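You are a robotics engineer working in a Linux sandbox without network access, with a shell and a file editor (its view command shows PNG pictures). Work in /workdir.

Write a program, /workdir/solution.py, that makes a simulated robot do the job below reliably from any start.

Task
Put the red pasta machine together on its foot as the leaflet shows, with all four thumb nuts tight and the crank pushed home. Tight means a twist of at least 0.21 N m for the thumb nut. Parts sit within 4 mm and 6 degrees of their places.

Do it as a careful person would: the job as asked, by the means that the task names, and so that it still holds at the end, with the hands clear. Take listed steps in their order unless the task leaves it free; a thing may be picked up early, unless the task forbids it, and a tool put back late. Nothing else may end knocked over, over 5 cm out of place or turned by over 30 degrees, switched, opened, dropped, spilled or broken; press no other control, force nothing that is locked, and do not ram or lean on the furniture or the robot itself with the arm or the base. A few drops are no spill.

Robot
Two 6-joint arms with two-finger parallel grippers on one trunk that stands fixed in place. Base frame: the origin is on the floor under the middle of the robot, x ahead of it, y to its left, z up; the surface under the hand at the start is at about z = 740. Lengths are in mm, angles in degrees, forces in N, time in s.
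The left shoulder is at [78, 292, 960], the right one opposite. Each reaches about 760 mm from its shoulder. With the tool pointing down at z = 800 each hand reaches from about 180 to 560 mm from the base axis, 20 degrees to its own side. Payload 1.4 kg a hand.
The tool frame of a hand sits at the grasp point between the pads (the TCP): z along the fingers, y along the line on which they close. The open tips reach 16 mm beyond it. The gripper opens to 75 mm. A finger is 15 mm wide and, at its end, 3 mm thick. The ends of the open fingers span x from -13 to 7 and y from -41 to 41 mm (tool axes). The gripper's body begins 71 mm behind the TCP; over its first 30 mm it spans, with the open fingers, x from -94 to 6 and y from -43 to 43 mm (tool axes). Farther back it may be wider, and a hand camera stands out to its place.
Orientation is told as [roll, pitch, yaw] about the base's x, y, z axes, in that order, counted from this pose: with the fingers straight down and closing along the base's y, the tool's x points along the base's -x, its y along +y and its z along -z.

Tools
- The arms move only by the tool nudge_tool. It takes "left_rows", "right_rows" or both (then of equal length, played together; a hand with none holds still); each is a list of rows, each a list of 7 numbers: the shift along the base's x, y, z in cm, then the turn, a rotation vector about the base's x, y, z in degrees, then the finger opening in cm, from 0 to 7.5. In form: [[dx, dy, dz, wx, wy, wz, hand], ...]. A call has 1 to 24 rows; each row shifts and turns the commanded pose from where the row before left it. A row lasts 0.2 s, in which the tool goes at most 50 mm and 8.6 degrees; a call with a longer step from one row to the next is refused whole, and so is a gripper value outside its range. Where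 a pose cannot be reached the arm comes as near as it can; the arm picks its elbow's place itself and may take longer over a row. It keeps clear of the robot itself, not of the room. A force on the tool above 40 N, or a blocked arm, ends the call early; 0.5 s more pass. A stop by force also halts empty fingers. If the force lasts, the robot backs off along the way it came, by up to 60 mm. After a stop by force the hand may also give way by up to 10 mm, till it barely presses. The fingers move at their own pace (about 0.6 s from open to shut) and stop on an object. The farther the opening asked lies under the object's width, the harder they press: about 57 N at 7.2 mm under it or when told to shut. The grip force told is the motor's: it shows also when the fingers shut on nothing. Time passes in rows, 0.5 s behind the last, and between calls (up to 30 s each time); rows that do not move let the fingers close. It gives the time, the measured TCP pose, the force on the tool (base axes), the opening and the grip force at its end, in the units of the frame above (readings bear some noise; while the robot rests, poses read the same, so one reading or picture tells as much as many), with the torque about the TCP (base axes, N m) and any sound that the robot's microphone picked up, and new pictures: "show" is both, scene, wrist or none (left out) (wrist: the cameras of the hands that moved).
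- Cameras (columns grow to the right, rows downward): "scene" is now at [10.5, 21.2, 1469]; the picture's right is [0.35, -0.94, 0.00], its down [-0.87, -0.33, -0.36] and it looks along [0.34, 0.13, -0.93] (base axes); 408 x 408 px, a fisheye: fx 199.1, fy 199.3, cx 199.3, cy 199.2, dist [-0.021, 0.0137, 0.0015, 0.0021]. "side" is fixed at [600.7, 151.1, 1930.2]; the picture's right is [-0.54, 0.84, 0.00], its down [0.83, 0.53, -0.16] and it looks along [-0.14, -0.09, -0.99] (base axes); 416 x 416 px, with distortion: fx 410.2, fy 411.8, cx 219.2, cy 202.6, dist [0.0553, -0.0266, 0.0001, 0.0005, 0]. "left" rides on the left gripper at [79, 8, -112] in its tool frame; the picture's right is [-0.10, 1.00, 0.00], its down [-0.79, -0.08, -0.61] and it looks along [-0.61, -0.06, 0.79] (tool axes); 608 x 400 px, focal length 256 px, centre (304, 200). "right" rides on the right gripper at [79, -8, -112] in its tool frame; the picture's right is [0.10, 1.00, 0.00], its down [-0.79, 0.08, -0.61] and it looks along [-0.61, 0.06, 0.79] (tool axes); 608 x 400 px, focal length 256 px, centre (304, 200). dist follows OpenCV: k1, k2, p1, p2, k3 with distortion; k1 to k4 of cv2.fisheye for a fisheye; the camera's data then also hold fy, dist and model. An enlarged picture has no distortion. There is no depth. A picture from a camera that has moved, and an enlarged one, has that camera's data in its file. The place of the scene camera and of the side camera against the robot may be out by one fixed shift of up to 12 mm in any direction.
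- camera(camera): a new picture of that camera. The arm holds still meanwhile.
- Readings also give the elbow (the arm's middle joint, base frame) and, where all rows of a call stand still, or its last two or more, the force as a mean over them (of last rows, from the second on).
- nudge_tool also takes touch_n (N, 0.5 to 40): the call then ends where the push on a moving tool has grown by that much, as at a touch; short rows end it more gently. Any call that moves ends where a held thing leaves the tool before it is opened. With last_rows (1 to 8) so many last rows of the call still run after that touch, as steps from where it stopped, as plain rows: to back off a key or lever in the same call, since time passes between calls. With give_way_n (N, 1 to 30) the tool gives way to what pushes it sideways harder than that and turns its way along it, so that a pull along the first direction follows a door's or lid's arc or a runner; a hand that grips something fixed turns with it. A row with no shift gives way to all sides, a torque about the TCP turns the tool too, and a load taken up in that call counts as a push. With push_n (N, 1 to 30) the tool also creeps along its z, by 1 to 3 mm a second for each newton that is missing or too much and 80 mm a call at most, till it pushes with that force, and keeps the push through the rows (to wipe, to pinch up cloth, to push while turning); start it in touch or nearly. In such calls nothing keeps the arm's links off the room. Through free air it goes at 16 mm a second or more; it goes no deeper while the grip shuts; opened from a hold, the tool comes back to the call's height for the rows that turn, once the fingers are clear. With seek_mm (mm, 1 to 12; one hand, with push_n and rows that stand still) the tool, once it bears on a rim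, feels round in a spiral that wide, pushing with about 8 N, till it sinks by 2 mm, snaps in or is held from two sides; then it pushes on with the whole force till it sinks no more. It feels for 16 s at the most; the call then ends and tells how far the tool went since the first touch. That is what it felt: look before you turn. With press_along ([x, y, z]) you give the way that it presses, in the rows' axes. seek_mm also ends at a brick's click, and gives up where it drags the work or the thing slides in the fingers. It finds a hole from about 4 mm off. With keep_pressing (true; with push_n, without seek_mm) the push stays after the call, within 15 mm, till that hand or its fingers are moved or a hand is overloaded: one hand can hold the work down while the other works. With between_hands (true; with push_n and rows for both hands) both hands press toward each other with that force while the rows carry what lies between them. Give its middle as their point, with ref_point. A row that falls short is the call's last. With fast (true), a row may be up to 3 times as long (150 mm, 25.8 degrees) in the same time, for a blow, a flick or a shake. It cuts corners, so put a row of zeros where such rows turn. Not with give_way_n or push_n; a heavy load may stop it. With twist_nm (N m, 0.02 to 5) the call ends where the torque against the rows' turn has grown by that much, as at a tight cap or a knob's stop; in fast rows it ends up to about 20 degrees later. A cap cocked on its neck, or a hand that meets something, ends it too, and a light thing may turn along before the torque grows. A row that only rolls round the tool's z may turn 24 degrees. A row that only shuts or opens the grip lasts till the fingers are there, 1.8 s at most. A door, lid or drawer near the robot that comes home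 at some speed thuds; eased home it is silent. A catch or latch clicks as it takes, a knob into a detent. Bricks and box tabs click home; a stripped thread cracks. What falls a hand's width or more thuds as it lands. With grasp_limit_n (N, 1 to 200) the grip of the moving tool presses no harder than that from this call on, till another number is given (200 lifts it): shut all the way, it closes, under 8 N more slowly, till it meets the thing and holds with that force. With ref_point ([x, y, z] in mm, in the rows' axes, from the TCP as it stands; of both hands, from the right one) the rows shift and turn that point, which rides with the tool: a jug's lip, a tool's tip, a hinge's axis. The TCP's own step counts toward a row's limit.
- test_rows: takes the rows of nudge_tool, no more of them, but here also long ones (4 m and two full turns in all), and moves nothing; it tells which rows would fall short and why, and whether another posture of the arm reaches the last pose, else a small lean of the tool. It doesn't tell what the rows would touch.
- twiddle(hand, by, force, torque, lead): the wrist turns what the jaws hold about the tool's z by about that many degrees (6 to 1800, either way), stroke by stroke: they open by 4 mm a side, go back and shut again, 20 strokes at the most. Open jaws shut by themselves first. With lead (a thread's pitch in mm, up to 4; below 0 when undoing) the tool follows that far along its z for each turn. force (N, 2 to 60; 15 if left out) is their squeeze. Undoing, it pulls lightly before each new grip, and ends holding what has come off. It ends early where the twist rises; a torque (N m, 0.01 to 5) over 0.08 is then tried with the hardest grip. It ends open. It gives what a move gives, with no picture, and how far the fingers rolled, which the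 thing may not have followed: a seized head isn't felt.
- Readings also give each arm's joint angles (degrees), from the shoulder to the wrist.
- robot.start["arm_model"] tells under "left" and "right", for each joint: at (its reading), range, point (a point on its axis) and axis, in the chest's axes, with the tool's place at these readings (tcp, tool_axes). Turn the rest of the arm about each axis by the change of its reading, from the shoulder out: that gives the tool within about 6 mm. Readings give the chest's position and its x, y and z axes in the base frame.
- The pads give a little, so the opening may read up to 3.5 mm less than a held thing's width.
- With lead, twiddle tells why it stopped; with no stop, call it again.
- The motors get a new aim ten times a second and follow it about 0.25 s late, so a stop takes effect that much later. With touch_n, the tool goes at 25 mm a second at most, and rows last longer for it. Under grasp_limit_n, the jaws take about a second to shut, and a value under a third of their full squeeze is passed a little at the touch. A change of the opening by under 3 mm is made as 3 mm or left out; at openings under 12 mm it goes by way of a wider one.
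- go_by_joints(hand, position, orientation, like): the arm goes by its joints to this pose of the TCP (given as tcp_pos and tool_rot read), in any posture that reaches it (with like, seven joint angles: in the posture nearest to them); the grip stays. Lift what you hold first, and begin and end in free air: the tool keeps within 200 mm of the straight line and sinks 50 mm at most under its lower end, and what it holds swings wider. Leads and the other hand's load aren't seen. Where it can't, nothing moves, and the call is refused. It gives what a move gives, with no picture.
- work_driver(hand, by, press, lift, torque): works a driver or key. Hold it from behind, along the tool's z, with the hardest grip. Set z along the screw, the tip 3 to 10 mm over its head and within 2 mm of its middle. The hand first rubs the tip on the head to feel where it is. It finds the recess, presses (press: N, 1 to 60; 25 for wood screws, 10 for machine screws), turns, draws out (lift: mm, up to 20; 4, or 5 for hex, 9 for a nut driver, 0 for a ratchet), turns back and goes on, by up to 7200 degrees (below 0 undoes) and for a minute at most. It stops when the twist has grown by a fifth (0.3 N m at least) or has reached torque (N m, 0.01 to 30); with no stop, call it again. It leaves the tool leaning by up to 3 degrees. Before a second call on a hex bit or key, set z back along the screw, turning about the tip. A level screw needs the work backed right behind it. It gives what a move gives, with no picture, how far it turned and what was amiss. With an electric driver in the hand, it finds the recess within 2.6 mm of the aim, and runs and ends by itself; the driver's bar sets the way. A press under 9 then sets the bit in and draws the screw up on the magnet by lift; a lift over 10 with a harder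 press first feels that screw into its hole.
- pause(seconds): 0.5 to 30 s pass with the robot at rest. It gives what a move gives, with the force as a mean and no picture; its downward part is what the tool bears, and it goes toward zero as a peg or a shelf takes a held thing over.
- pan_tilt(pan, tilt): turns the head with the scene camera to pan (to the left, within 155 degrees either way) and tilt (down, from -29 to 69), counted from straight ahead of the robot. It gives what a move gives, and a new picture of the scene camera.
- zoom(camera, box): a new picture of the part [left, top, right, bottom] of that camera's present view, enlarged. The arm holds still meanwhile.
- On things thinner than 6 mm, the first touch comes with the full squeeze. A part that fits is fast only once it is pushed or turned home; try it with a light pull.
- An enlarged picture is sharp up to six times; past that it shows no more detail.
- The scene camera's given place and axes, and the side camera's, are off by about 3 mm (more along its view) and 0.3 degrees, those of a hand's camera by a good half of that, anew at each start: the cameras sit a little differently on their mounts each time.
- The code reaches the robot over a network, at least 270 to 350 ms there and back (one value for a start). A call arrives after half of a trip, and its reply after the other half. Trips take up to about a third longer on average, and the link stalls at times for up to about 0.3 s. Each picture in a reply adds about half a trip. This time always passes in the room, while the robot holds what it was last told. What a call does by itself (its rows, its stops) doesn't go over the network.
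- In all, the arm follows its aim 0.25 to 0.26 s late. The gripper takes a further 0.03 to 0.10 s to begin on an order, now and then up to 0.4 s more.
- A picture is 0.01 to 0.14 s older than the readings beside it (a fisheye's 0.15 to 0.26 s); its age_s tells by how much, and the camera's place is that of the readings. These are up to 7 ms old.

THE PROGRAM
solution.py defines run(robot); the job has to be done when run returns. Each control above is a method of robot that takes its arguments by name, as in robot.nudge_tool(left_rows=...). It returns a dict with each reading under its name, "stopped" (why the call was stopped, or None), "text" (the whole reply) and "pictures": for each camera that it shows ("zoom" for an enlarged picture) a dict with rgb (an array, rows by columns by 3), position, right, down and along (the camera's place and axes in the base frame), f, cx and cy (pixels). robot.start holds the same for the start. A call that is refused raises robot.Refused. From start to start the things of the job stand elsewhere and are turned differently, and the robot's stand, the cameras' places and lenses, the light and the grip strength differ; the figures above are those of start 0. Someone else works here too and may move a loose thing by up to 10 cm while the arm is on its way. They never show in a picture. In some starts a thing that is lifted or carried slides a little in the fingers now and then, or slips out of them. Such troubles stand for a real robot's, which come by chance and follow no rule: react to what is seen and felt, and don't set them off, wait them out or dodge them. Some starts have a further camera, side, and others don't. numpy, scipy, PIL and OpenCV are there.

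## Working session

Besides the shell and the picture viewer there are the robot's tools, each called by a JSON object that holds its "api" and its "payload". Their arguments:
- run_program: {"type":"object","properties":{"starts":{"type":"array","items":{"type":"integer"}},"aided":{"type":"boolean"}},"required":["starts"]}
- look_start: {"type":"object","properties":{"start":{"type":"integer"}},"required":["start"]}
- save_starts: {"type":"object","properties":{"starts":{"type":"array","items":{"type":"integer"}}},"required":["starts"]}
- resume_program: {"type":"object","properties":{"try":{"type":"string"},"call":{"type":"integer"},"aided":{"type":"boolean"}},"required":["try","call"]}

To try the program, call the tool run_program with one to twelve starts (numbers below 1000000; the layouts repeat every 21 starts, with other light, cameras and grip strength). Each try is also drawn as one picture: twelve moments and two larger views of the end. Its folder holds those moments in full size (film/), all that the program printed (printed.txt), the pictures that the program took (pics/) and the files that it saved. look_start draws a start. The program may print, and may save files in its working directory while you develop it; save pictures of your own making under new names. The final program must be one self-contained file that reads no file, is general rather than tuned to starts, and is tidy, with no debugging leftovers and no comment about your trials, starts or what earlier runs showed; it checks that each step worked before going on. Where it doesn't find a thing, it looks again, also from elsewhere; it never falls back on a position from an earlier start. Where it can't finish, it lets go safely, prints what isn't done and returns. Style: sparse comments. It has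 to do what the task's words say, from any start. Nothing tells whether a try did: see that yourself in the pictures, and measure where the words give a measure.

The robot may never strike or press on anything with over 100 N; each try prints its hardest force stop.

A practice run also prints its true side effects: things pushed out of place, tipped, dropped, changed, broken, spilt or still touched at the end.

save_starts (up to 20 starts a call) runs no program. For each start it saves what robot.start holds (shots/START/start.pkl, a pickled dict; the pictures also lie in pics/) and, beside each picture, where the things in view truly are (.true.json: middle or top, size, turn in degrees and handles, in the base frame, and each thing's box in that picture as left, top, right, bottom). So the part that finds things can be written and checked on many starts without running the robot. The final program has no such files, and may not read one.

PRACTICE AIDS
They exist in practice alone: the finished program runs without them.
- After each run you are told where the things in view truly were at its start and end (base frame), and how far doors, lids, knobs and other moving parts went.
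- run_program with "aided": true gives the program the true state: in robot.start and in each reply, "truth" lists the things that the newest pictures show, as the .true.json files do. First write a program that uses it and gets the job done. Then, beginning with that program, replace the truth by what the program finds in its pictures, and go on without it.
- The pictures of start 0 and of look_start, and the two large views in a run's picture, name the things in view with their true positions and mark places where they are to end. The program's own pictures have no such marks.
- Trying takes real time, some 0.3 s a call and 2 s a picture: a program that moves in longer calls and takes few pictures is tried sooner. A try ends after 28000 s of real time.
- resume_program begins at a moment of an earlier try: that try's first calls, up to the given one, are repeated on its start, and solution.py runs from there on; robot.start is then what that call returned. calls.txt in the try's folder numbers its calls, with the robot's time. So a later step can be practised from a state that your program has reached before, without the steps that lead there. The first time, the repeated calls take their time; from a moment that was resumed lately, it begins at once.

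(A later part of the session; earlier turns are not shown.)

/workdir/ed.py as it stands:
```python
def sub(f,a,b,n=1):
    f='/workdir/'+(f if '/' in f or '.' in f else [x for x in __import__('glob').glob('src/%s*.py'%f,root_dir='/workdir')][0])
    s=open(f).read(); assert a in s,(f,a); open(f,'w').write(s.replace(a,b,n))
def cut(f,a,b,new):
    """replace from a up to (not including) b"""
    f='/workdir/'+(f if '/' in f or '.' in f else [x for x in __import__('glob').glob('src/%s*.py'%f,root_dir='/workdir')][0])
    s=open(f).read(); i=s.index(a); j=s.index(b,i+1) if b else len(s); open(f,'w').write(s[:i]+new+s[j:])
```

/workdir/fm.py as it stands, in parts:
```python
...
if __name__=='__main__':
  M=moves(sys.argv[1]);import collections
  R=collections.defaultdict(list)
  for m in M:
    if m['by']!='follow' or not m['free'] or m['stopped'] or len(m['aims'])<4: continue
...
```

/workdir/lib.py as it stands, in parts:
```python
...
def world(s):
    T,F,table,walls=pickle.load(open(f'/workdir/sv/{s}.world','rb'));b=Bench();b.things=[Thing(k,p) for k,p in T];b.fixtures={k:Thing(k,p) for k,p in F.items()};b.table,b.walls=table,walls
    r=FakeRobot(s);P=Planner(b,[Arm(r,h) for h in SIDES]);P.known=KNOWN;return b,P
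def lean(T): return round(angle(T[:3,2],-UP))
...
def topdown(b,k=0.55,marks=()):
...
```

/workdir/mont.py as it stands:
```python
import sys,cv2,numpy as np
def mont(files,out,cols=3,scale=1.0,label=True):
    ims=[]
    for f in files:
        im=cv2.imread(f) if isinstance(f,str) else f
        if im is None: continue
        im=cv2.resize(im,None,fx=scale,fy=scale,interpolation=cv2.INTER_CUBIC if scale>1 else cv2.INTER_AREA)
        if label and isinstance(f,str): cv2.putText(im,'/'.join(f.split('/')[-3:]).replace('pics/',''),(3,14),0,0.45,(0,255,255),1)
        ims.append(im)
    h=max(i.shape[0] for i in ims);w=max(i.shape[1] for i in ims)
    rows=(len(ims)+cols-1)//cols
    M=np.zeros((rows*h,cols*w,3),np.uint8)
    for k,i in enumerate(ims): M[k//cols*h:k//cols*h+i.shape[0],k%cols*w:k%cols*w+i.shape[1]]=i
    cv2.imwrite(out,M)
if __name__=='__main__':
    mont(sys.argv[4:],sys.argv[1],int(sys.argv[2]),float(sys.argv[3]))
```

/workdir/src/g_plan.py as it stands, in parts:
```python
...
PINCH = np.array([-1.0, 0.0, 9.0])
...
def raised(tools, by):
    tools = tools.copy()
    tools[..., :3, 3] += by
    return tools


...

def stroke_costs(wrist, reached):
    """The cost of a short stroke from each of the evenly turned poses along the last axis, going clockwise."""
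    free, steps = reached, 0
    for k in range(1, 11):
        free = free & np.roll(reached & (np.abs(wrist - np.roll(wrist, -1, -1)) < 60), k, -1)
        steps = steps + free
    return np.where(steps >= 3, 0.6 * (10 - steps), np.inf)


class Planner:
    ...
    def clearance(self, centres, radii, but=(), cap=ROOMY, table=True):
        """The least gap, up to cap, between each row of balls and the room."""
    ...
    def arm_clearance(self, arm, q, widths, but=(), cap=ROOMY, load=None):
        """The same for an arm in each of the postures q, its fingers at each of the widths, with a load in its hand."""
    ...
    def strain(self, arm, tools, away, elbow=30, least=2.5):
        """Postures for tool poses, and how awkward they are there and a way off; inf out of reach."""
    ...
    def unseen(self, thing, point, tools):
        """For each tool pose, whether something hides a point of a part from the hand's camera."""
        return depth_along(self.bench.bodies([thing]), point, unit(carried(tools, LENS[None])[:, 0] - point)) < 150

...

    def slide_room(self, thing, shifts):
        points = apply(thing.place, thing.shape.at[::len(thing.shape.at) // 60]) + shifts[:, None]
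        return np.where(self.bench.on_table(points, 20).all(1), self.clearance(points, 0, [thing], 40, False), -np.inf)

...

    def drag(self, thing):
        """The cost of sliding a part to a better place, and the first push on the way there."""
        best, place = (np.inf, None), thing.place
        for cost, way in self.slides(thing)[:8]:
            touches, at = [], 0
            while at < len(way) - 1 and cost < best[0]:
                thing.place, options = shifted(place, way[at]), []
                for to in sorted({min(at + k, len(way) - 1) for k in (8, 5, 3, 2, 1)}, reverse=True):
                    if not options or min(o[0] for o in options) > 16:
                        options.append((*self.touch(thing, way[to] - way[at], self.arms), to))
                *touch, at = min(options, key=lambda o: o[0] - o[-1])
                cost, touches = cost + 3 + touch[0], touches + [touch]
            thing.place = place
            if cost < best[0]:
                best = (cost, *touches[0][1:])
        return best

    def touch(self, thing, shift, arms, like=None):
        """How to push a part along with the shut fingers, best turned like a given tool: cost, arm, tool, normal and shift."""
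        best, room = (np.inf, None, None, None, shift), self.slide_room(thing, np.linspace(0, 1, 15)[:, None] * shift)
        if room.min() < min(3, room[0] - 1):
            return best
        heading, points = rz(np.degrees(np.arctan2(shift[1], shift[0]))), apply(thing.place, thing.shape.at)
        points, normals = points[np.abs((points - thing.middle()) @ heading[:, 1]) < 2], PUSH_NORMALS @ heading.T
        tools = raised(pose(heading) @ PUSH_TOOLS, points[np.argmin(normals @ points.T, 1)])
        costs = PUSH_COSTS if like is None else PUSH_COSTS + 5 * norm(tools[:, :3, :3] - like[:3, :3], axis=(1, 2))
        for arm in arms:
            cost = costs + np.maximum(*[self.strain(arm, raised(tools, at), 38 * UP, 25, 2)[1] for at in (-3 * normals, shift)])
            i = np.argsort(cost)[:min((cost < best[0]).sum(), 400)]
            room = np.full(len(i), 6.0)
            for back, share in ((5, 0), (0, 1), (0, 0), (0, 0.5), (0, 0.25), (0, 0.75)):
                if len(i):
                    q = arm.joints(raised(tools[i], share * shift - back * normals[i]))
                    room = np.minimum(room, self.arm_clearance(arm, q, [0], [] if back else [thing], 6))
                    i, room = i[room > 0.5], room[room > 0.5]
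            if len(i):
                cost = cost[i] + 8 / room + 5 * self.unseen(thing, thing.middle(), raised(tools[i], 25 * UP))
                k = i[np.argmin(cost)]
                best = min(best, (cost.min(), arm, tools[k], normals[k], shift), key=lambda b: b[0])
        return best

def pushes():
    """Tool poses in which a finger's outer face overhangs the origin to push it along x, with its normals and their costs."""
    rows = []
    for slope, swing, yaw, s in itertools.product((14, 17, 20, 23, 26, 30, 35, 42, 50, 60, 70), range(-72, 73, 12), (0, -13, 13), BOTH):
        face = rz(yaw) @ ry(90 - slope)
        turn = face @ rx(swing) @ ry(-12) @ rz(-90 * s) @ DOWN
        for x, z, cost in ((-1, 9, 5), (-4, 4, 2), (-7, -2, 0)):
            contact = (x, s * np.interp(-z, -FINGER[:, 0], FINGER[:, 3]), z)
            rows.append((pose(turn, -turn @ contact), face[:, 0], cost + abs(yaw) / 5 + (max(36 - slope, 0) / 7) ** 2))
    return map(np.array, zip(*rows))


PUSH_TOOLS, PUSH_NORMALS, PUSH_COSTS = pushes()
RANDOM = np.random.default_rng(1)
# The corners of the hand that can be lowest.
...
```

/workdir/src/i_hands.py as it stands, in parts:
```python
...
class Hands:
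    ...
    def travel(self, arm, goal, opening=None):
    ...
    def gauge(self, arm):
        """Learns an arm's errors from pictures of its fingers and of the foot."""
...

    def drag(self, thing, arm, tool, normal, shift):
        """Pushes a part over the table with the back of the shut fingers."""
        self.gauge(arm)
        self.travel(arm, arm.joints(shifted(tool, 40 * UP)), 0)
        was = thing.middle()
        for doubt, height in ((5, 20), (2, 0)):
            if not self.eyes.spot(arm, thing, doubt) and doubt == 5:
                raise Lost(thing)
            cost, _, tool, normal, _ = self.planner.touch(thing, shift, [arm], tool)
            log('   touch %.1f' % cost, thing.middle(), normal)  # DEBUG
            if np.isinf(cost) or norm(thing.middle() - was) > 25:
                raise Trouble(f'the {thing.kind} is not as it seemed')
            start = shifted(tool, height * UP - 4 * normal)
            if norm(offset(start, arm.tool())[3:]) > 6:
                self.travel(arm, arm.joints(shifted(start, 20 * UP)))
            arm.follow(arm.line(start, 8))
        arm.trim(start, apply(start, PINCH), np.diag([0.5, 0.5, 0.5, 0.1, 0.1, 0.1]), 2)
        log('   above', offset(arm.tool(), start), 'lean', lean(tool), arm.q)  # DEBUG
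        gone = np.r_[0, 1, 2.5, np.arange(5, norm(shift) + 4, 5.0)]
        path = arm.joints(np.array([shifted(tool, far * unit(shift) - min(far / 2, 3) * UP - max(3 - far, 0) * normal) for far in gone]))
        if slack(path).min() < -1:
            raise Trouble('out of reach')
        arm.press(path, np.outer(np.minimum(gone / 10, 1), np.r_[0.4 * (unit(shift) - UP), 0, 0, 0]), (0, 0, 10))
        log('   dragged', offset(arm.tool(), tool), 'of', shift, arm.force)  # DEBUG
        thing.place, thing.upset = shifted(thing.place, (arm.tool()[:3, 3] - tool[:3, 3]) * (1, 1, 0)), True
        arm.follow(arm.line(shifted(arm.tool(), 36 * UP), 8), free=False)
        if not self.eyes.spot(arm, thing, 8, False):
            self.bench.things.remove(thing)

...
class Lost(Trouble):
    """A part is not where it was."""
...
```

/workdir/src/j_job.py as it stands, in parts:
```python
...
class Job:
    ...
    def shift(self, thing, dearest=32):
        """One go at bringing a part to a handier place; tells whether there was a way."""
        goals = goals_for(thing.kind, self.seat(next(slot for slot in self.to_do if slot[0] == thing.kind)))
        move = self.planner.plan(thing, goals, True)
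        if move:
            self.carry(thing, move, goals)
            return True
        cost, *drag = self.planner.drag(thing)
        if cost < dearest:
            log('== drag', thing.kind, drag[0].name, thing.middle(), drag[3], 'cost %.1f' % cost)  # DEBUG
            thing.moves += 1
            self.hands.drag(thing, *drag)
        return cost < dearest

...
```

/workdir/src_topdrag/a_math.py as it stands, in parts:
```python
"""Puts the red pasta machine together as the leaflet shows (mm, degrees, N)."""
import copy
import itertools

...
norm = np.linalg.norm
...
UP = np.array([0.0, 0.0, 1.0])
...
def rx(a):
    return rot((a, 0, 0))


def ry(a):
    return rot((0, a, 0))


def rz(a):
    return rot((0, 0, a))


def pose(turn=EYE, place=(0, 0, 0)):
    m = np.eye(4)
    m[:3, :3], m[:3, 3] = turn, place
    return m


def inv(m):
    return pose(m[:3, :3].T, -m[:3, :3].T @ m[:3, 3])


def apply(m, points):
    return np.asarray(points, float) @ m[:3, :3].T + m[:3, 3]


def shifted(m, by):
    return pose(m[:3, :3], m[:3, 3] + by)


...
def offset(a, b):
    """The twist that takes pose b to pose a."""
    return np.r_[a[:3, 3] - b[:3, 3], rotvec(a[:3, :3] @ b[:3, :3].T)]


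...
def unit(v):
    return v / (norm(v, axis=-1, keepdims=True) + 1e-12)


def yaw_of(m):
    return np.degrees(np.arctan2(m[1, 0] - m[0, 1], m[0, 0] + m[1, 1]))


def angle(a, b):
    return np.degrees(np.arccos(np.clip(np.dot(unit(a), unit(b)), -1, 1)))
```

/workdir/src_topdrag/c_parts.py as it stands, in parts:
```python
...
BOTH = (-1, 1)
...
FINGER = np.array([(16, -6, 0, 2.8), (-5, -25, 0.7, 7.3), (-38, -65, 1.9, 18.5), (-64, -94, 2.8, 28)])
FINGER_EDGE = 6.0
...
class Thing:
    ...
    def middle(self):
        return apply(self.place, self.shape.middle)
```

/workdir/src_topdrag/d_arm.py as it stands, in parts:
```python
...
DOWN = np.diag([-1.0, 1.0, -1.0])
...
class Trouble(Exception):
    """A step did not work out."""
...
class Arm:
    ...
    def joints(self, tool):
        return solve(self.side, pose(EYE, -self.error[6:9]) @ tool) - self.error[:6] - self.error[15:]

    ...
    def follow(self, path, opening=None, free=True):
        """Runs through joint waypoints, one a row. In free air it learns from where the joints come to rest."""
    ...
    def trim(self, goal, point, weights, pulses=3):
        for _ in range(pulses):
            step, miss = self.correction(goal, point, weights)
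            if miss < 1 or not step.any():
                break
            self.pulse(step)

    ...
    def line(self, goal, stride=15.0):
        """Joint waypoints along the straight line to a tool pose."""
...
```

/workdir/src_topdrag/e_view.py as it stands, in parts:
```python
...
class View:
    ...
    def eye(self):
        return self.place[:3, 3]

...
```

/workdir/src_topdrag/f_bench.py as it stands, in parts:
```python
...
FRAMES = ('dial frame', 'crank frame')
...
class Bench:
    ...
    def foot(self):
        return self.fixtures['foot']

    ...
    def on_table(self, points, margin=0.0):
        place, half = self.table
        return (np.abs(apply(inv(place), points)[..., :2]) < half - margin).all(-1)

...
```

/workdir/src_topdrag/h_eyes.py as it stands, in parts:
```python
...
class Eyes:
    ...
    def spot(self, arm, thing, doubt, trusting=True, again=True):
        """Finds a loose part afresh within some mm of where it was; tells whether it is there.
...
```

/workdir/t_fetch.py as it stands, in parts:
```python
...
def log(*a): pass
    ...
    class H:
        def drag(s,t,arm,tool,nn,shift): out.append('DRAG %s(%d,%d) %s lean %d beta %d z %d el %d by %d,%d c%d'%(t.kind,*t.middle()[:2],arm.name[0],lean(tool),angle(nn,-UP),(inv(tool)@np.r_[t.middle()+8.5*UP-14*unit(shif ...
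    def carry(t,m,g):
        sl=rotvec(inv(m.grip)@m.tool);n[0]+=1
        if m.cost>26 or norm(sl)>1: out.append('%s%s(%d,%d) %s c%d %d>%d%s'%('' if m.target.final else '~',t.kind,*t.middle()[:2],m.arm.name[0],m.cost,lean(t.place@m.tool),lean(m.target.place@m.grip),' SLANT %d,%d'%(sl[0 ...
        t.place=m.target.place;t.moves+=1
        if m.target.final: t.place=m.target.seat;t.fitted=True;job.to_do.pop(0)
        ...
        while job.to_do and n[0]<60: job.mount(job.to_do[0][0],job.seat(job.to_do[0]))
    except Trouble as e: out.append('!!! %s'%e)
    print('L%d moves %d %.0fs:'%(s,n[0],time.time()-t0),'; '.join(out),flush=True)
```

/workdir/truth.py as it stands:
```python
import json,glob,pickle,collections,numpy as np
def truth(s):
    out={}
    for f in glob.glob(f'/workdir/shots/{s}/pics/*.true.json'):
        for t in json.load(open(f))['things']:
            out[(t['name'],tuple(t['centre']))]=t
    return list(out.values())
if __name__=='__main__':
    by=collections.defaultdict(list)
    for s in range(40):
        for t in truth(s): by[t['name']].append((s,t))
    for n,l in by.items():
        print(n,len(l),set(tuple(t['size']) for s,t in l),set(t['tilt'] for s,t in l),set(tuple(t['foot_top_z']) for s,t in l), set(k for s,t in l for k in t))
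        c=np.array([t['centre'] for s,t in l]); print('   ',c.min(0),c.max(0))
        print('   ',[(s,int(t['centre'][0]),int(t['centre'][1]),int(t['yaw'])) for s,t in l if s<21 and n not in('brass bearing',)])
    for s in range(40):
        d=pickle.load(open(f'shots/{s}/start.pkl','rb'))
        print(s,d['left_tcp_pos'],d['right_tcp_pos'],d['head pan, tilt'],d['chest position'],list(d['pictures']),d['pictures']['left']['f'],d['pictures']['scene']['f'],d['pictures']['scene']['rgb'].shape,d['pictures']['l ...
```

```bash
cd /workdir && cat t_top.py; export OMP_NUM_THREADS=1; python - <<'E'
from lib import *
ims=[]
for s in (0,8,12,16,10,18):
    b,P=world(s);im=topdown(b,1.1)[20:560,330:1100].copy();cv2.putText(im,'L%d'%s,(5,25),0,0.9,(255,255,255),2);ims.append(im)
    print(s,b.foot.place[:3,3],yaw_of(b.foot.place),[(t.kind,apply(inv(b.foot.place),t.middle())[:2].round()) for t in b.things if abs(t.middle()[1])<200 and t.middle()[0]>600 and t.kind in ('nut','chute','scraper')])
cv2.imwrite('v/a.png',np.vstack([np.hstack(ims[i:i+2]) for i in (0,2,4)]))
E
```

```text
from lib import *
ims=[]
for s in map(int,sys.argv[1:]):
    b,P=world(s);im=topdown(b,0.38);cv2.putText(im,'L%d'%s,(4,16),0,0.6,(255,255,255),1);ims.append(im)
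while len(ims)%3: ims.append(ims[0]*0)
cv2.imwrite('v/a.png',np.vstack([np.hstack(ims[i:i+3]) for i in range(0,len(ims),3)]))
0 [519.15  97.43 788.  ] -0.023104880784327823 [('nut', array([ 198., -250.])), ('nut', array([118., -24.]))]
8 [517.97   6.5  788.  ] -0.40385187893575497 [('nut', array([107.,   7.]))]
12 [523.7   47.74 788.  ] -0.05532539339167009 [('scraper', array([ 196., -190.])), ('nut', array([191., -29.]))]
16 [517.63  41.81 788.  ] -0.18431989997862427 [('nut', array([102., -83.]))]
10 [512.83 -45.68 788.  ] 0.07937205656297093 [('chute', array([161., -99.]))]
18 [509.71   1.04 788.  ] -0.2440438081885632 [('scraper', array([223.,   1.])), ('nut', array([ 118., -151.]))]
```

View /workdir/v/a.png

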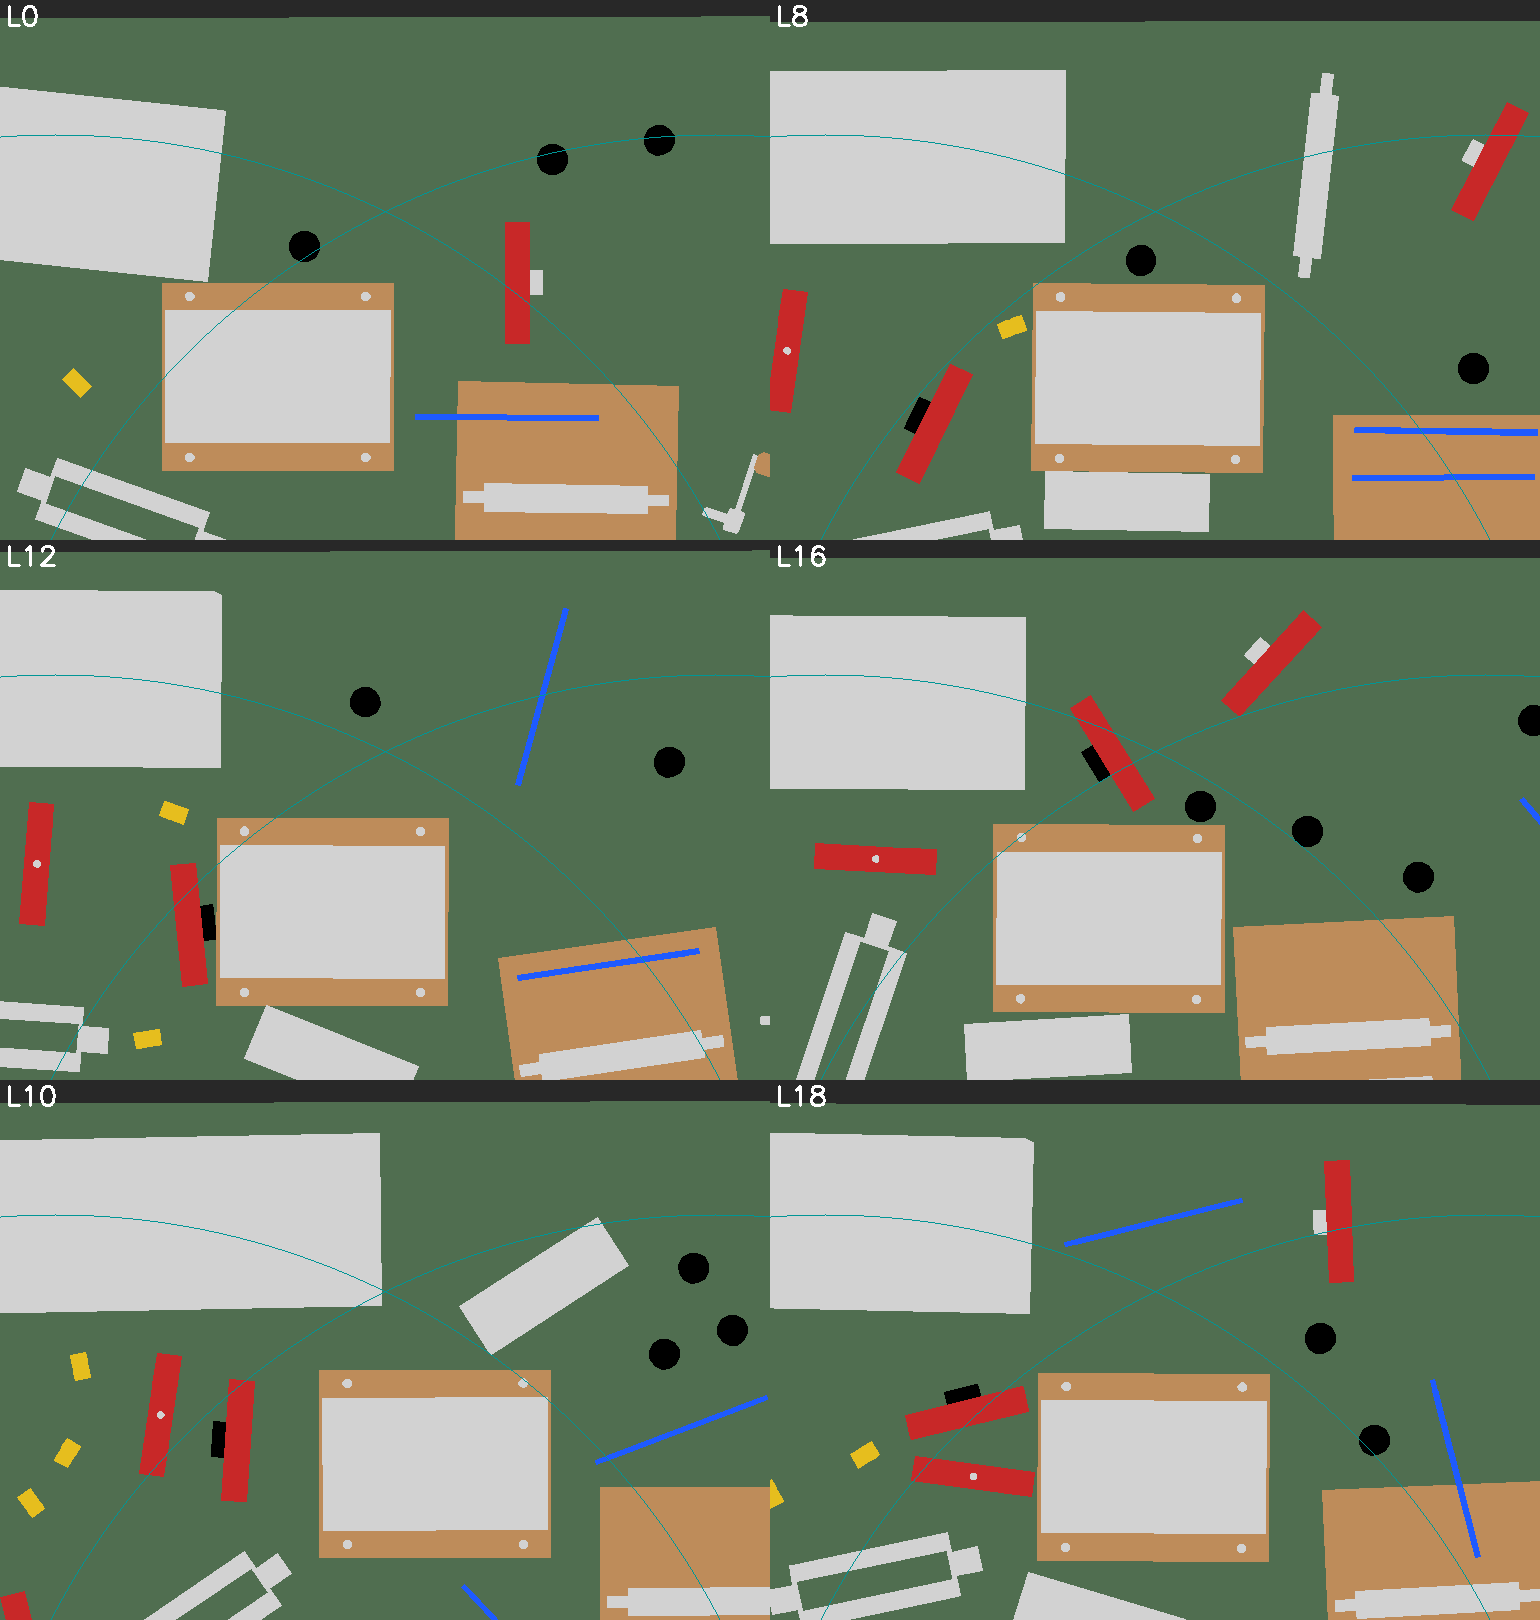

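```bash
cd /workdir && cat > t_behind.py <<'E'
from lib import *
T=np.array([ry(-l)@rx(r)@rz(s)@DOWN for l in range(16,66,2) for r in range(-48,49,6) for s in range(-114,115,6)])
for s,at in ((0,(637,73)),(8,(625,12)),(16,(619,-41)),(12,(714,18)),(7,(747,-37)),(15,(729,-420)),(5,(749,-383))):
    b,P=world(s);t=min(b.things,key=lambda t:norm(t.middle()[:2]-at));b.things=[t];out=[]
    for arm in P.arms:
        p=t.place[:3,3];h=np.degrees(np.arctan2(p[1]-300*arm.side,p[0]-60));R=rz(h)@T
        for z,back in ((11,0),(11,3),(13,3),(14.5,4)):
            tools=np.tile(np.eye(4),(len(R),1,1));tools[:,:3,:3]=R;tools[:,:3,3]=p+z*UP-R@(PINCH+back*Z)
            q,c=P.strain(arm,tools,38*UP,27,2);sl=np.degrees(np.arcsin(np.abs(R[:,2,1])));i=np.flatnonzero(np.isfinite(c)&(sl<50))
            if not len(i): continue
            room=P.arm_clearance(arm,q[i],[30,40],[t],6);j=i[room>0.5]
            if len(j):
                k=j[np.argmin(sl[j])];out.append('%s z%.0f b%d n%d slant %.0f lean %d q %s'%(arm.name[0],z,back,len(j),sl[k],lean(tools[k]),q[k].round()))
    print('L%d'%s,*out,sep='\n   ')
E
export OMP_NUM_THREADS=1; python t_behind.py; awk '$1>=11 && $1<=45' runs/021_start37/log.txt | cut -c1-170
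```

```text
L0
   l z11 b0 n1 slant 3 lean 32 q [21. 76. 37. 35. 90.  6.]
   l z11 b3 n13 slant 2 lean 32 q [ 23.  78.  31.  41. 103.  26.]
   l z13 b3 n30 slant 1 lean 32 q [22. 74. 39. 35. 97. 13.]
   l z14 b4 n42 slant 0 lean 34 q [ 24.  74.  39.  35. 103.  20.]
L8
L16
   r z14 b4 n4 slant 24 lean 32 q [19. 79. 30. 42. 75. 25.]
L12
L7
L15
   r z11 b0 n47 slant 0 lean 46 q [-10.  82.  31.  21.  90.   0.]
   r z11 b3 n120 slant 0 lean 46 q [-10.  80.  34.  19.  90.  -0.]
   r z13 b3 n226 slant 0 lean 46 q [-10.  80.  34.  20.  90.  -0.]
   r z14 b4 n412 slant 0 lean 46 q [-10.  79.  35.  20.  90.   0.]
L5
   r z11 b0 n9 slant 0 lean 50 q [-7. 84. 29. 17. 90. -0.]
   r z11 b3 n40 slant 0 lean 50 q [-7. 82. 33. 15. 90. -0.]
   r z13 b3 n84 slant 0 lean 50 q [-7. 82. 33. 15. 90. -0.]
   r z14 b4 n180 slant 0 lean 50 q [-7. 81. 34. 15. 90. -0.]
  11    11      frames [(4210, 207, -42), (2763, 134, 138), (4285, 209, -42), (3314, 133, 138)]
  11    11      frames [(2862, 178, 32), (2072, 127, -148), (2543, 152, 32), (2165, 133, -148)]
  11    11 CHECKPOINT 19
  11    11 == drag nut right [617.6  -40.63 748.5 ] [  0 -60   0] cost 20.1
  11    11       cpu 7.3
  12    26   travel right 13 rows; miss [ 0.08  0.39 -0.15 -0.28 -0.47  0.13] [ 0.47  2.7  -1.93] bias [-0.02 -0.26 -0.08 -0.15  0.16 -0.03]
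  13    26      fingers [ 1.18 -1.13 -3.27 -0.23 -0.3  -0.04] q 0.69 n 1107
  14    26      anchor [-4.51 21.78  2.43  1.9  -2.    3.98] q 0.80 n 2086
  15    32   travel right 14 rows; miss [-0.12 -0.09  0.24 -0.2   0.02  0.26] [ 0.18 -1.03 -0.49] bias [ 0.01 -0.23 -0.14 -0.1   0.15 -0.09]
  16    32      anchor [ 4.6  -0.53  1.96 -0.71 -0.11 -0.13] q 0.80 n 2602
  17    38   travel right 19 rows; miss [-0.01 -0.24  0.26 -0.27  0.05 -0.37] [-0.02 -0.48  0.6 ] bias [ 0.02 -0.17 -0.2  -0.03  0.14  0.  ]
  18    38      anchor [ 0.68 -0.25  2.99 -0.3   0.57 -0.4 ] q 0.78 n 2258
  19    43   travel right 19 rows; miss [ 0.17  0.57 -0.62 -1.11  0.04 -0.15] [ 4.39  3.15 -0.3 ] bias [-0.03 -0.32 -0.05  0.24  0.13  0.04]
  20    43      spot [(array([3.09, 3.48, 4.5 , 0.91, 0.04, 6.82]), 'agree 0.73 q 0.79 shown 0.64')]
  22    46      spot [(array([-1.2 , -1.65,  0.47, -0.53,  0.28,  0.61]), 'agree 0.66 q 0.79 shown 0.55')]
  23    49    above [-0.72  0.02  0.04 -0.25  0.16  0.21] lean 44 [ 19.23  70.17  47.51  24.89  61.28 -18.93]
  24    54    dragged [ -2.01 -61.29  -9.55  -0.83   0.68  -0.47] of [  0 -60   0] [-1.5 -0.6 -1. ]
  27    57      others [(190, -15, np.False_, array([-0.01,  0.03,  1.  ])), (70, -40, np.False_, array([0.02, 0.04, 1.  ])), (64, -32, np.False_, array([-0.  ,  0.06, -1
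  27    57      spot [(array([  8.56,  46.73,  -3.61,   1.4 ,   0.18, -10.33]), 'agree 0.70 q 0.46 shown 1.00')]
  27    57 CHECKPOINT 19
  28    63   travel right 18 rows; miss [ 0.2   0.12 -0.11  0.38  0.3   0.02] [-0.08  0.38 -1.36] bias [-0.08 -0.25 -0.05  0.17  0.06  0.07]
  37    65    found [] missing ['nut']
  37    65    found [('nut', array([620.68, -64.49, 753.52]), array([ 0.,  1., -0.]))] missing []
  37    65 == nut right from [620.68 -64.49 753.52] to [ 305.   -383.5   753.52] cost 24.3 final 0 rough 0 gap 3 lean 31 31 slant [0. 0. 0.] pinch [-1.48  2.57 12.47] [0.
  37    65       cpu 3.7
  38    77   travel right 17 rows; miss [0.13 0.05 0.39 0.06 0.47 0.26] [-2.13 -0.56 -3.29] bias [-0.11 -0.27 -0.15  0.16 -0.06  0.  ]
  39    77      others [(101, 23, np.True_, array([0.06, 1.  , 0.01])), (19, -14, np.False_, array([-0.05, -0.02,  1.  ])), (100, 23, np.True_, array([0.06, 1.  , 0.01]))
  39    77      spot [(array([-2.44, -0.73, -0.17,  0.7 , -3.29,  4.32]), 'agree 0.36 q 0.84 shown 0.66')]
  41    80      spot [(array([-0.07, -2.5 ,  0.3 ,  0.78, -1.24,  0.  ]), 'agree 0.36 q 0.81 shown 0.69')]
  42    82      pulse [ 0.    0.    0.   -0.63  0.12 -0.42] got [ 0.04 -0.04 -0.02 -0.11  0.07 -0.58]
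  43    84      pulse [-0.2   0.    0.   -0.39 -0.36  0.  ] got [-0.07  0.04 -0.04 -0.63 -0.1  -0.02]
  43    84    at 14 miss in tool [ 0.4   1.04  0.07  1.14 -0.35 -0.41]
  45    88      pulse [0.72 0.   0.   0.44 2.87 0.  ] got [ 0.38 -0.11 -0.04  0.18  1.08  0.02]
```

```bash
cd /workdir && python - <<'E'
from ed import *
sub('g_',"itertools.product((14, 17, 20, 23, 26, 30, 35, 42, 50, 60, 70), range(-72, 73, 12), (0, -13, 13), BOTH)","itertools.product((14, 17, 20, 23, 26, 30, *range(35, 108, 6)), range(-66, 67, 6), (0, -13, 13), BOTH)")
sub('g_',"((-1, 9, 5), (-4, 4, 2), (-7, -2, 0))","((1.5, 12, 12), (-1, 9, 5), (-4, 4, 2), (-7, -2, 0))")
sub('g_',"(max(36 - slope, 0) / 7) ** 2))","(max(36 - slope, 0) / 7) ** 2 + max(slope - 70, 0) / 7))")
E
cat > t_dirs.py <<'E'
from lib import *
for s,at in ((0,(637,73)),(8,(625,12)),(16,(619,-41)),(12,(714,18)),(10,(674,-144)),(18,(732,1))):
    b,P=world(s);t=min(b.things,key=lambda t:norm(t.middle()[:2]-at));out=[];t0=time.time()
    for a in range(0,360,15):
        for arm in P.arms:
            c,_,tool,n,_=P.touch(t,rz(a)@X*20,[arm])
            if np.isfinite(c): out.append('%d%s c%d b%d l%d'%(a,arm.name[0],c,angle(n,-UP),lean(tool)))
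    print('L%d %.0fs'%(s,time.time()-t0),'; '.join(out))
E
export OMP_NUM_THREADS=1; python t_dirs.py
```

```text
L0 2s 60l c23 b65 l36; 105l c15 b59 l34; 240l c14 b71 l35; 255l c17 b65 l36; 285l c25 b89 l32
L8 2s 
L16 2s 
L12 2s 135l c17 b23 l57; 150l c16 b20 l61; 165r c18 b26 l58; 180r c20 b17 l63; 195r c23 b14 l64; 210l c14 b35 l57; 210r c25 b17 l61; 225l c12 b35 l57; 225r c24 b17 l62; 240r c27 b17 l62
L10 2s 105r c3 b65 l42; 120r c12 b65 l47; 240r c8 b41 l42; 255r c16 b47 l37; 315r c11 b53 l45
L18 2s 180r c34 b14 l65
```

```bash
cd /workdir && cat > t_low.py <<'E'
from lib import *
T=np.array([ry(-l)@rx(r)@rz(s)@DOWN for l in range(20,60,2) for r in range(-48,49,8) for s in range(-112,113,8)])
for s,at in ((8,(625,12)),(16,(619,-41))):
    b,P=world(s);t=min(b.things,key=lambda t:norm(t.middle()[:2]-at));b.things=[t]
    for arm in P.arms:
      print('L',s,arm.name)
      for dx in (28,14,0,-10):
        row=[]
        for dy in (30,15,0,-15,-30,-60,-90):
            p=t.place[:3,3]+(dx,dy,0);h=np.degrees(np.arctan2(p[1]-300*arm.side,p[0]-60));R=rz(h)@T
            corners=np.einsum('nij,kj->nki',R,[(x,y,16) for x in (-6,6) for y in (-2.8,2.8)]);low=corners[np.arange(len(R)),corners[...,2].argmin(1)];res='      -      '
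            for z in (2,7,11,14,17):
                tools=np.tile(np.eye(4),(len(R),1,1));tools[:,:3,:3]=R;tools[:,:3,3]=p+z*UP-low
                q,c=P.strain(arm,tools,38*UP,25,2);i=np.flatnonzero(np.isfinite(c))
                if not len(i): continue
                room=P.arm_clearance(arm,q[i],[0],[t],6);j=i[room>0.5]
                if len(j): k=i[np.argmax(room)];res='z%2d %2d %3d%4d'%(z,lean(tools[k]),q[k,4],q[k,5]);break
            row.append(res)
        print('  dx%3d'%dx,' | '.join(row))
E
export OMP_NUM_THREADS=1; python t_low.py
```

```text
L 8 left
  dx 28 z 2 51  61 -13 | z 2 33  83 -70 | z 2 39  82 -39 | z 2 39  73 -64 | z 2 39  96  62 | z 7 44  87  53 | z14 48  86  61
  dx 14 z 2 47  53 -47 | z 2 52  52 -16 | z 2 51  52 -23 | z 2 39  73 -49 | z 2 37  97  54 | z 7 41  97  54 | z14 41  96  78
  dx  0 z 7 42  61   0 | z 7 49  52  -9 | z 7 34  89  22 | z11 36  88  22 | z14 38  88  30 | z14 43  78  35 | z17 45  77  51
  dx-10 z17 41  61   7 | z17 42  61   8 |       -       |       -       |       -       |       -       |       -      
L 8 right
  dx 28 z 7 41  73 -80 | z 7 41  73 -72 | z 2 41  82 -47 | z 2 39  82 -47 | z 2 49  61 -13 | z 2 52  59   9 | z 2 52  68  19
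  dx 14 z 7 41  73 -64 | z 7 39  73 -64 | z 7 37  73 -72 | z 2 54  51  -8 | z 2 54  51   0 | z 2 52  51  -1 | z 2 52  51  -1
  dx  0 z17 40  88  30 | z14 38  88  30 | z14 39  80   5 | z11 62  40   4 | z 7 61  40  11 | z 2 59  40  32 | z 2 58  41   9
  dx-10       -       |       -       |       -       |       -       | z17 44  60  15 | z11 68  29  37 | z 2 57  40  39
L 16 left
  dx 28 z 2 38  87  52 | z 2 40  87  52 | z 2 42  87  53 | z 7 44  87  53 | z11 46  87  53 |       -       |       -      
  dx 14 z 2 36  87  45 | z 7 41  78  43 | z 7 43  78  43 | z11 45  77  43 | z14 42  87  60 | z 7 61 122 -73 | z11 59 113 -83
  dx  0 z14 41  69  33 | z14 43  69  26 | z17 44  69  26 |       -       | z 7 54 122 -55 | z 2 52 113 -65 | z 2 56 112 -74
  dx-10       -       |       -       |       -       |       -       | z 7 52 121 -47 | z 2 50 112 -57 | z 2 49 103 -67
L 16 right
  dx 28 z 2 52  59   9 | z 2 52  68  19 | z 2 52  68  19 | z 2 52  45 -89 | z 2 52  77  28 | z 2 52  45 -89 | z 2 52 102 -28
  dx 14 z 2 47  60  16 | z 2 52  51   6 | z 2 51  51  -1 | z 2 52  51  -1 | z 2 52  77  28 | z 2 52  45 -90 | z 2 52  77  28
  dx  0 z 2 62  39  41 | z 2 61  39  40 | z 2 61  39  33 | z 2 54  43 -13 | z 2 52  77  28 | z 2 52  45 -90 | z 2 52  77  28
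  dx-10       -       |       -       | z 2 57  40  39 | z 2 57  40  39 | z 2 53  43 -13 | z 2 52  45 -90 | z 2 52  77  28
```

```bash
cd /workdir && python - <<'E'
from ed import *
cut('g_','    def slide_room(self, thing, shifts):','RANDOM = ','''    def drag(self, thing):
        """The cost of sliding a part to where it can be pinched, and the first push on the way there."""
        place, queue, visited = thing.place, [(0.0, 0.0, np.zeros(3), None, False)], []
        while queue and len(visited) < 24:
            _, cost, shift, first, there = queue.pop(int(np.argmin([entry[0] for entry in queue])))
            if there:
                return cost, first
            if any(norm(shift - other) < 14 for other in visited):
                continue
            visited.append(shift)
            thing.place = shifted(place, shift)
            hardship = self.hardship(thing, thing.place) if first else np.inf
            if np.isfinite(hardship):
                queue.append((0.4 * (cost + 1.5 * hardship) - 6, cost + 1.5 * hardship, shift, first, True))
            for push in [p for a in range(0, 360, 15) for p in self.pushes(thing, rz(a) @ X, self.arms)] if hardship > 12 else []:
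                (x, y, _), total = thing.middle() + push.shift, cost + push.cost + 3
                behind, beside, _ = apply(inv(self.bench.foot.place), (x, y, 0))
                remote = max(np.hypot(x - 60, abs(y) - 300) - 590, 0) / 4 + max(190 - abs(beside), 0) / 4 * (behind > 0)
                queue.append((0.4 * total + remote, total, shift + push.shift, first or push, False))
            thing.place = place
        return min([(cost, first) for _, cost, _, first, there in queue if there], key=lambda r: r[0], default=(np.inf, None))

    def pushes(self, thing, way, arms, like=None):
        """The best pushes of a part along a way, one for each arm and length; a given tool pose is best kept."""
        points, heading = apply(thing.place, thing.shape.at), rz(np.degrees(np.arctan2(way[1], way[0])))
        track = points[::len(points) // 60] + PUSH_LENGTHS[:, None, None] * way
        lane = np.where(self.bench.on_table(track, 20).all(1), self.clearance(track, 0, [thing], 25, False), -np.inf)
        lengths, found = PUSH_LENGTHS[np.cumprod(lane > min(3, lane[0] - 1)) > 0], []
        points, normals = points[np.abs((points - thing.middle()) @ heading[:, 1]) < 2], PUSH_NORMALS @ heading.T
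        tools = raised(pose(heading) @ PUSH_TOOLS, points[np.argmin(normals @ points.T, 1)])
        costs = PUSH_COSTS if like is None else PUSH_COSTS + 5 * norm(tools[:, :3, :3] - like[:3, :3], axis=(1, 2))
        for arm in arms if len(lengths) > 1 else []:
            i, worst, room = np.arange(len(tools)), np.zeros(len(tools)), np.full(len(tools), 6.0)
            for far, spare in zip(lengths, lane):
                q, strain = self.strain(arm, raised(tools[i], far * way - 5 * (not far) * normals[i]), 38 * UP, 25, 2)
                worst[i] = np.maximum(worst[i], strain)
                chosen = np.argsort((costs + worst + 8 / room)[i])[:min(np.isfinite(strain).sum(), 150 if far else 1200)]
                i, q = i[chosen], q[chosen]
                if len(i):
                    room[i] = np.minimum(room[i], self.arm_clearance(arm, q, [PUSH_WIDTHS[i]], [thing] * bool(far), 6))
                    i = i[room[i] > 0.5]
                if not len(i):
                    break
                if far:
                    total = (costs * (0.6 + far / 100) + worst + 8 / room)[i] + 20 / max(spare, 2)
                    total += 5 * self.unseen(thing, thing.middle(), raised(tools[i], 25 * UP))
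                    k = i[np.argmin(total)]
                    found.append(Push(total.min(), arm, tools[k], normals[k], PUSH_WIDTHS[k], far * way))
        return found


def push_poses():
    """Tool poses that touch the origin to push it along x: with the back of the shut fingers, or with both as a fork."""
    backs = [(ry(-12) @ rz(-90 * s) @ DOWN, (x, s * np.interp(-z, -FINGER[:, 0], FINGER[:, 3]), z), 0, cost)
             for s in BOTH for x, z, cost in ((1.5, 12, 12), (-1, 9, 5), (-4, 4, 2), (-7, -2, 0))]
    forks = [(rz(180) @ DOWN, (FINGER_EDGE, 0, 8), 14, 1), (ry(-42) @ DOWN, (-13, 0, 8), 14, 1),
             (ry(-90) @ DOWN, (-1, 0, 16), 14, 3), (rx(180) @ ry(-90) @ DOWN, (1, 0, 16), 14, 3)]
    rows = []
    for (square, contact, width, cost), slope, yaw in itertools.product(
            backs + forks, (14, 17, 20, 23, 26, 30, *range(35, 100, 7)), (0, -13, 13)):
        for swing in range(-24, 25, 8) if width else range(-63, 64, 9):
            face = rz(yaw) @ ry(90 - slope)
            turn, skew = face @ rx(swing) @ square, abs(yaw) / 5 + (swing / 12) ** 2 * bool(width)
            rows.append((pose(turn, -turn @ contact), face[:, 0], width,
                         cost + skew + (max(36 - slope, 0) / 7) ** 2 + max(slope - 70, 0) / 7))
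    return map(np.array, zip(*rows))


PUSH_TOOLS, PUSH_NORMALS, PUSH_WIDTHS, PUSH_COSTS = push_poses()
PUSH_LENGTHS = np.array([0, 15, 30, 50, 70, 95, 120.0])
''')
sub('g_','''def stroke_costs(''','''Push = collections.namedtuple('Push', 'cost arm tool normal width shift')


def stroke_costs(''')
sub('a_','import copy\n','import collections\nimport copy\n')
cut('i_','    def drag(self, thing, arm, tool, normal, shift):','        arm.trim(start,','''    def drag(self, thing, push):
        """Pushes a part over the table."""
        arm, way, was = push.arm, unit(push.shift), thing.middle()
        self.gauge(arm)
        self.travel(arm, arm.joints(shifted(push.tool, 40 * UP)), push.width)
        for doubt, height in ((5, 20), (2, 0)):
            if not self.eyes.spot(arm, thing, doubt) and doubt == 5:
                raise Lost(thing)
            options = self.planner.pushes(thing, way, [arm], push.tool)
            if not options or norm(thing.middle() - was) > 25:
                raise Trouble(f'the {thing.kind} is not as it seemed')
            push = min(options, key=lambda other: other.cost + norm(other.shift - push.shift) / 3)
            log('   touch %.1f' % push.cost, thing.middle(), push.normal, push.width, push.shift)  # DEBUG
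            start = shifted(push.tool, height * UP - 4 * push.normal)
            if norm(offset(start, arm.tool())[3:]) > 6:
                self.travel(arm, arm.joints(shifted(start, 20 * UP)), push.width)
            arm.follow(arm.line(start, 8), push.width)
        _, _, tool, normal, _, shift = push
''')
sub('i_','far * unit(shift) - min','far * way - min')
sub('i_','0.4 * (unit(shift) - UP)','0.4 * (way - UP)')
sub('j_','cost, *drag = self.planner.drag(thing)','cost, push = self.planner.drag(thing)')
sub('j_',"drag[0].name, thing.middle(), drag[3],","push.arm.name, thing.middle(), push.shift,")
sub('j_','self.hands.drag(thing, *drag)','self.hands.drag(thing, push)')
cut('t_fetch.py',"        def drag(s,t,arm","    def carry(t,m,g)","""        def drag(s,t,p): out.append('DRAG %s(%d,%d) %s lean %d beta %d w%d el %d by %d,%d c%d'%(t.kind,*t.middle()[:2],p.arm.name[0],lean(p.tool),angle(p.normal,-UP),p.width,p.arm.joints(p.tool)[2],*p.shift[:2],p.cost));t.place=shifted(t.place,p.shift);n[0]+=1;t.moves+=0
""")
E
cat > t_drag.py <<'E'
from lib import *
C={0:(637,73),8:(625,12),16:(619,-41),12:(714,18),7:(747,-37),10:(674,-144),18:(732,1),2:(775,-307),15:(729,-420),108:(406,25)}
for s in map(int,sys.argv[1:]):
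    b,P=world(s%100);t=min(b.things,key=lambda t:norm(t.middle()[:2]-C[s]));out=[]
    if s==16: b.things=[x for x in b.things if x.kind not in FRAMES]
    for k in range(7):
        t0=time.time();c,p=P.drag(t)
        if not p: out.append('!!! %.0fs'%(time.time()-t0));break
        out.append('[%d %.0fs] %s l%d b%d w%d el%d by %d,%d c%d'%(c,time.time()-t0,p.arm.name[0],lean(p.tool),angle(p.normal,-UP),p.width,p.arm.joints(p.tool)[2],*p.shift[:2],p.cost));t.place=shifted(t.place,p.shift)
        h=P.hardship(t,t.place)
        if np.isfinite(h): out.append('hardship %.0f'%h);break
    print('L%d'%s,t.kind,*out,sep='; ',flush=True)
E
export OMP_NUM_THREADS=1 OPENBLAS_NUM_THREADS=1
(timeout 560 python t_drag.py 2 15 108 0 8 10 > o1.txt 2>&1 &  timeout 560 python t_drag.py 7 12 16 18 > o2.txt 2>&1; wait); cat o1.txt o2.txt
```

```text
L2; nut; [25 1s] r l58 b20 w0 el36 by -120,0 c19; hardship 2
L15; nut; [11 1s] r l51 b35 w0 el42 by -115,-31 c6; hardship 1
L108; chute; [11 9s] l l52 b26 w0 el129 by -30,0 c7; hardship 1
L0; nut; [89 46s] l l35 b35 w14 el48 by 10,-10 c26; [60 10s] l l36 b84 w0 el39 by -12,-48 c25; [32 4s] r l43 b49 w0 el30 by 0,-50 c25; hardship 3
L8; nut; !!! 3s
L10; chute; !!! 32s
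L7; nut; [68 16s] r l67 b20 w0 el30 by -14,3 c18; [46 15s] r l62 b17 w0 el30 by -35,-35 c28; [15 14s] r l55 b35 w14 el43 by -21,-21 c7; hardship 3
L12; nut; [82 7s] l l58 b30 w0 el34 by -12,-7 c10; [68 5s] r l55 b26 w0 el31 by -7,-28 c25; [40 4s] r l52 b30 w0 el35 by -7,-12 c13; [23 2s] r l55 b35 w14 el29 by -84,-84 c18; hardship 1
L16; nut; [43 2s] r l44 b35 w0 el30 by 0,-70 c37; hardship 2
L18; scraper; !!! 40s
```

```bash
cd /workdir && python - <<'E'
from ed import *
sub('g_',"np.full(len(tools), 6.0)\n            for far","np.full(len(tools), 8.0)\n            for far")
sub('g_',"np.argsort((costs + worst + 8 / room)[i])","np.argsort((costs + worst + 50 / room ** 2)[i])")
sub('g_',"np.minimum(room[i], self.arm_clearance(arm, q, [PUSH_WIDTHS[i]], [thing] * bool(far), 6))\n                    i = i[room[i] > 0.5]","np.minimum(room[i], 2 + self.arm_clearance(arm, q, [PUSH_WIDTHS[i]], [thing] * bool(far), 6))\n                    i = i[room[i] > 1]")
sub('g_',"+ worst + 8 / room)[i] + 20","+ worst + 50 / room ** 2)[i] + 20")
sub('t_fetch.py',"    except Trouble as e: out.append('!!! %s'%e)","    except Trouble as e: out.append('!!! %s'%e);cv2.imwrite('v/f%d.png'%s,topdown(b,0.8))")
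E
export OMP_NUM_THREADS=1 OPENBLAS_NUM_THREADS=1
(timeout 560 python t_drag.py 8 0 16 > o1.txt 2>&1 &  timeout 560 python t_fetch.py 10 > o2.txt 2>&1; wait); cat o1.txt o2.txt
```

```text
L8; nut; [215 15s] l l37 b63 w0 el40 by 0,15 c55; [157 10s] l l35 b70 w0 el33 by 0,30 c48; [106 6s] l l43 b49 w0 el41 by 3,14 c31; [71 3s] l l50 b42 w14 el37 by -7,12 c17; [51 1s] l l33 b56 w0 el37 by 0,120 c46; hardship 1
L0; nut; [106 60s] l l30 b70 w14 el46 by 0,-15 c12; [85 25s] l l35 b70 w0 el46 by -7,-28 c17; [65 8s] r l47 b42 w0 el35 by 12,-48 c38; [23 3s] r l50 b42 w14 el56 by -25,-43 c13; hardship 5
L16; nut; [42 2s] r l44 b35 w0 el30 by 0,-70 c36; hardship 2
L10 moves 3 146s: !!! no chute can be reached
```

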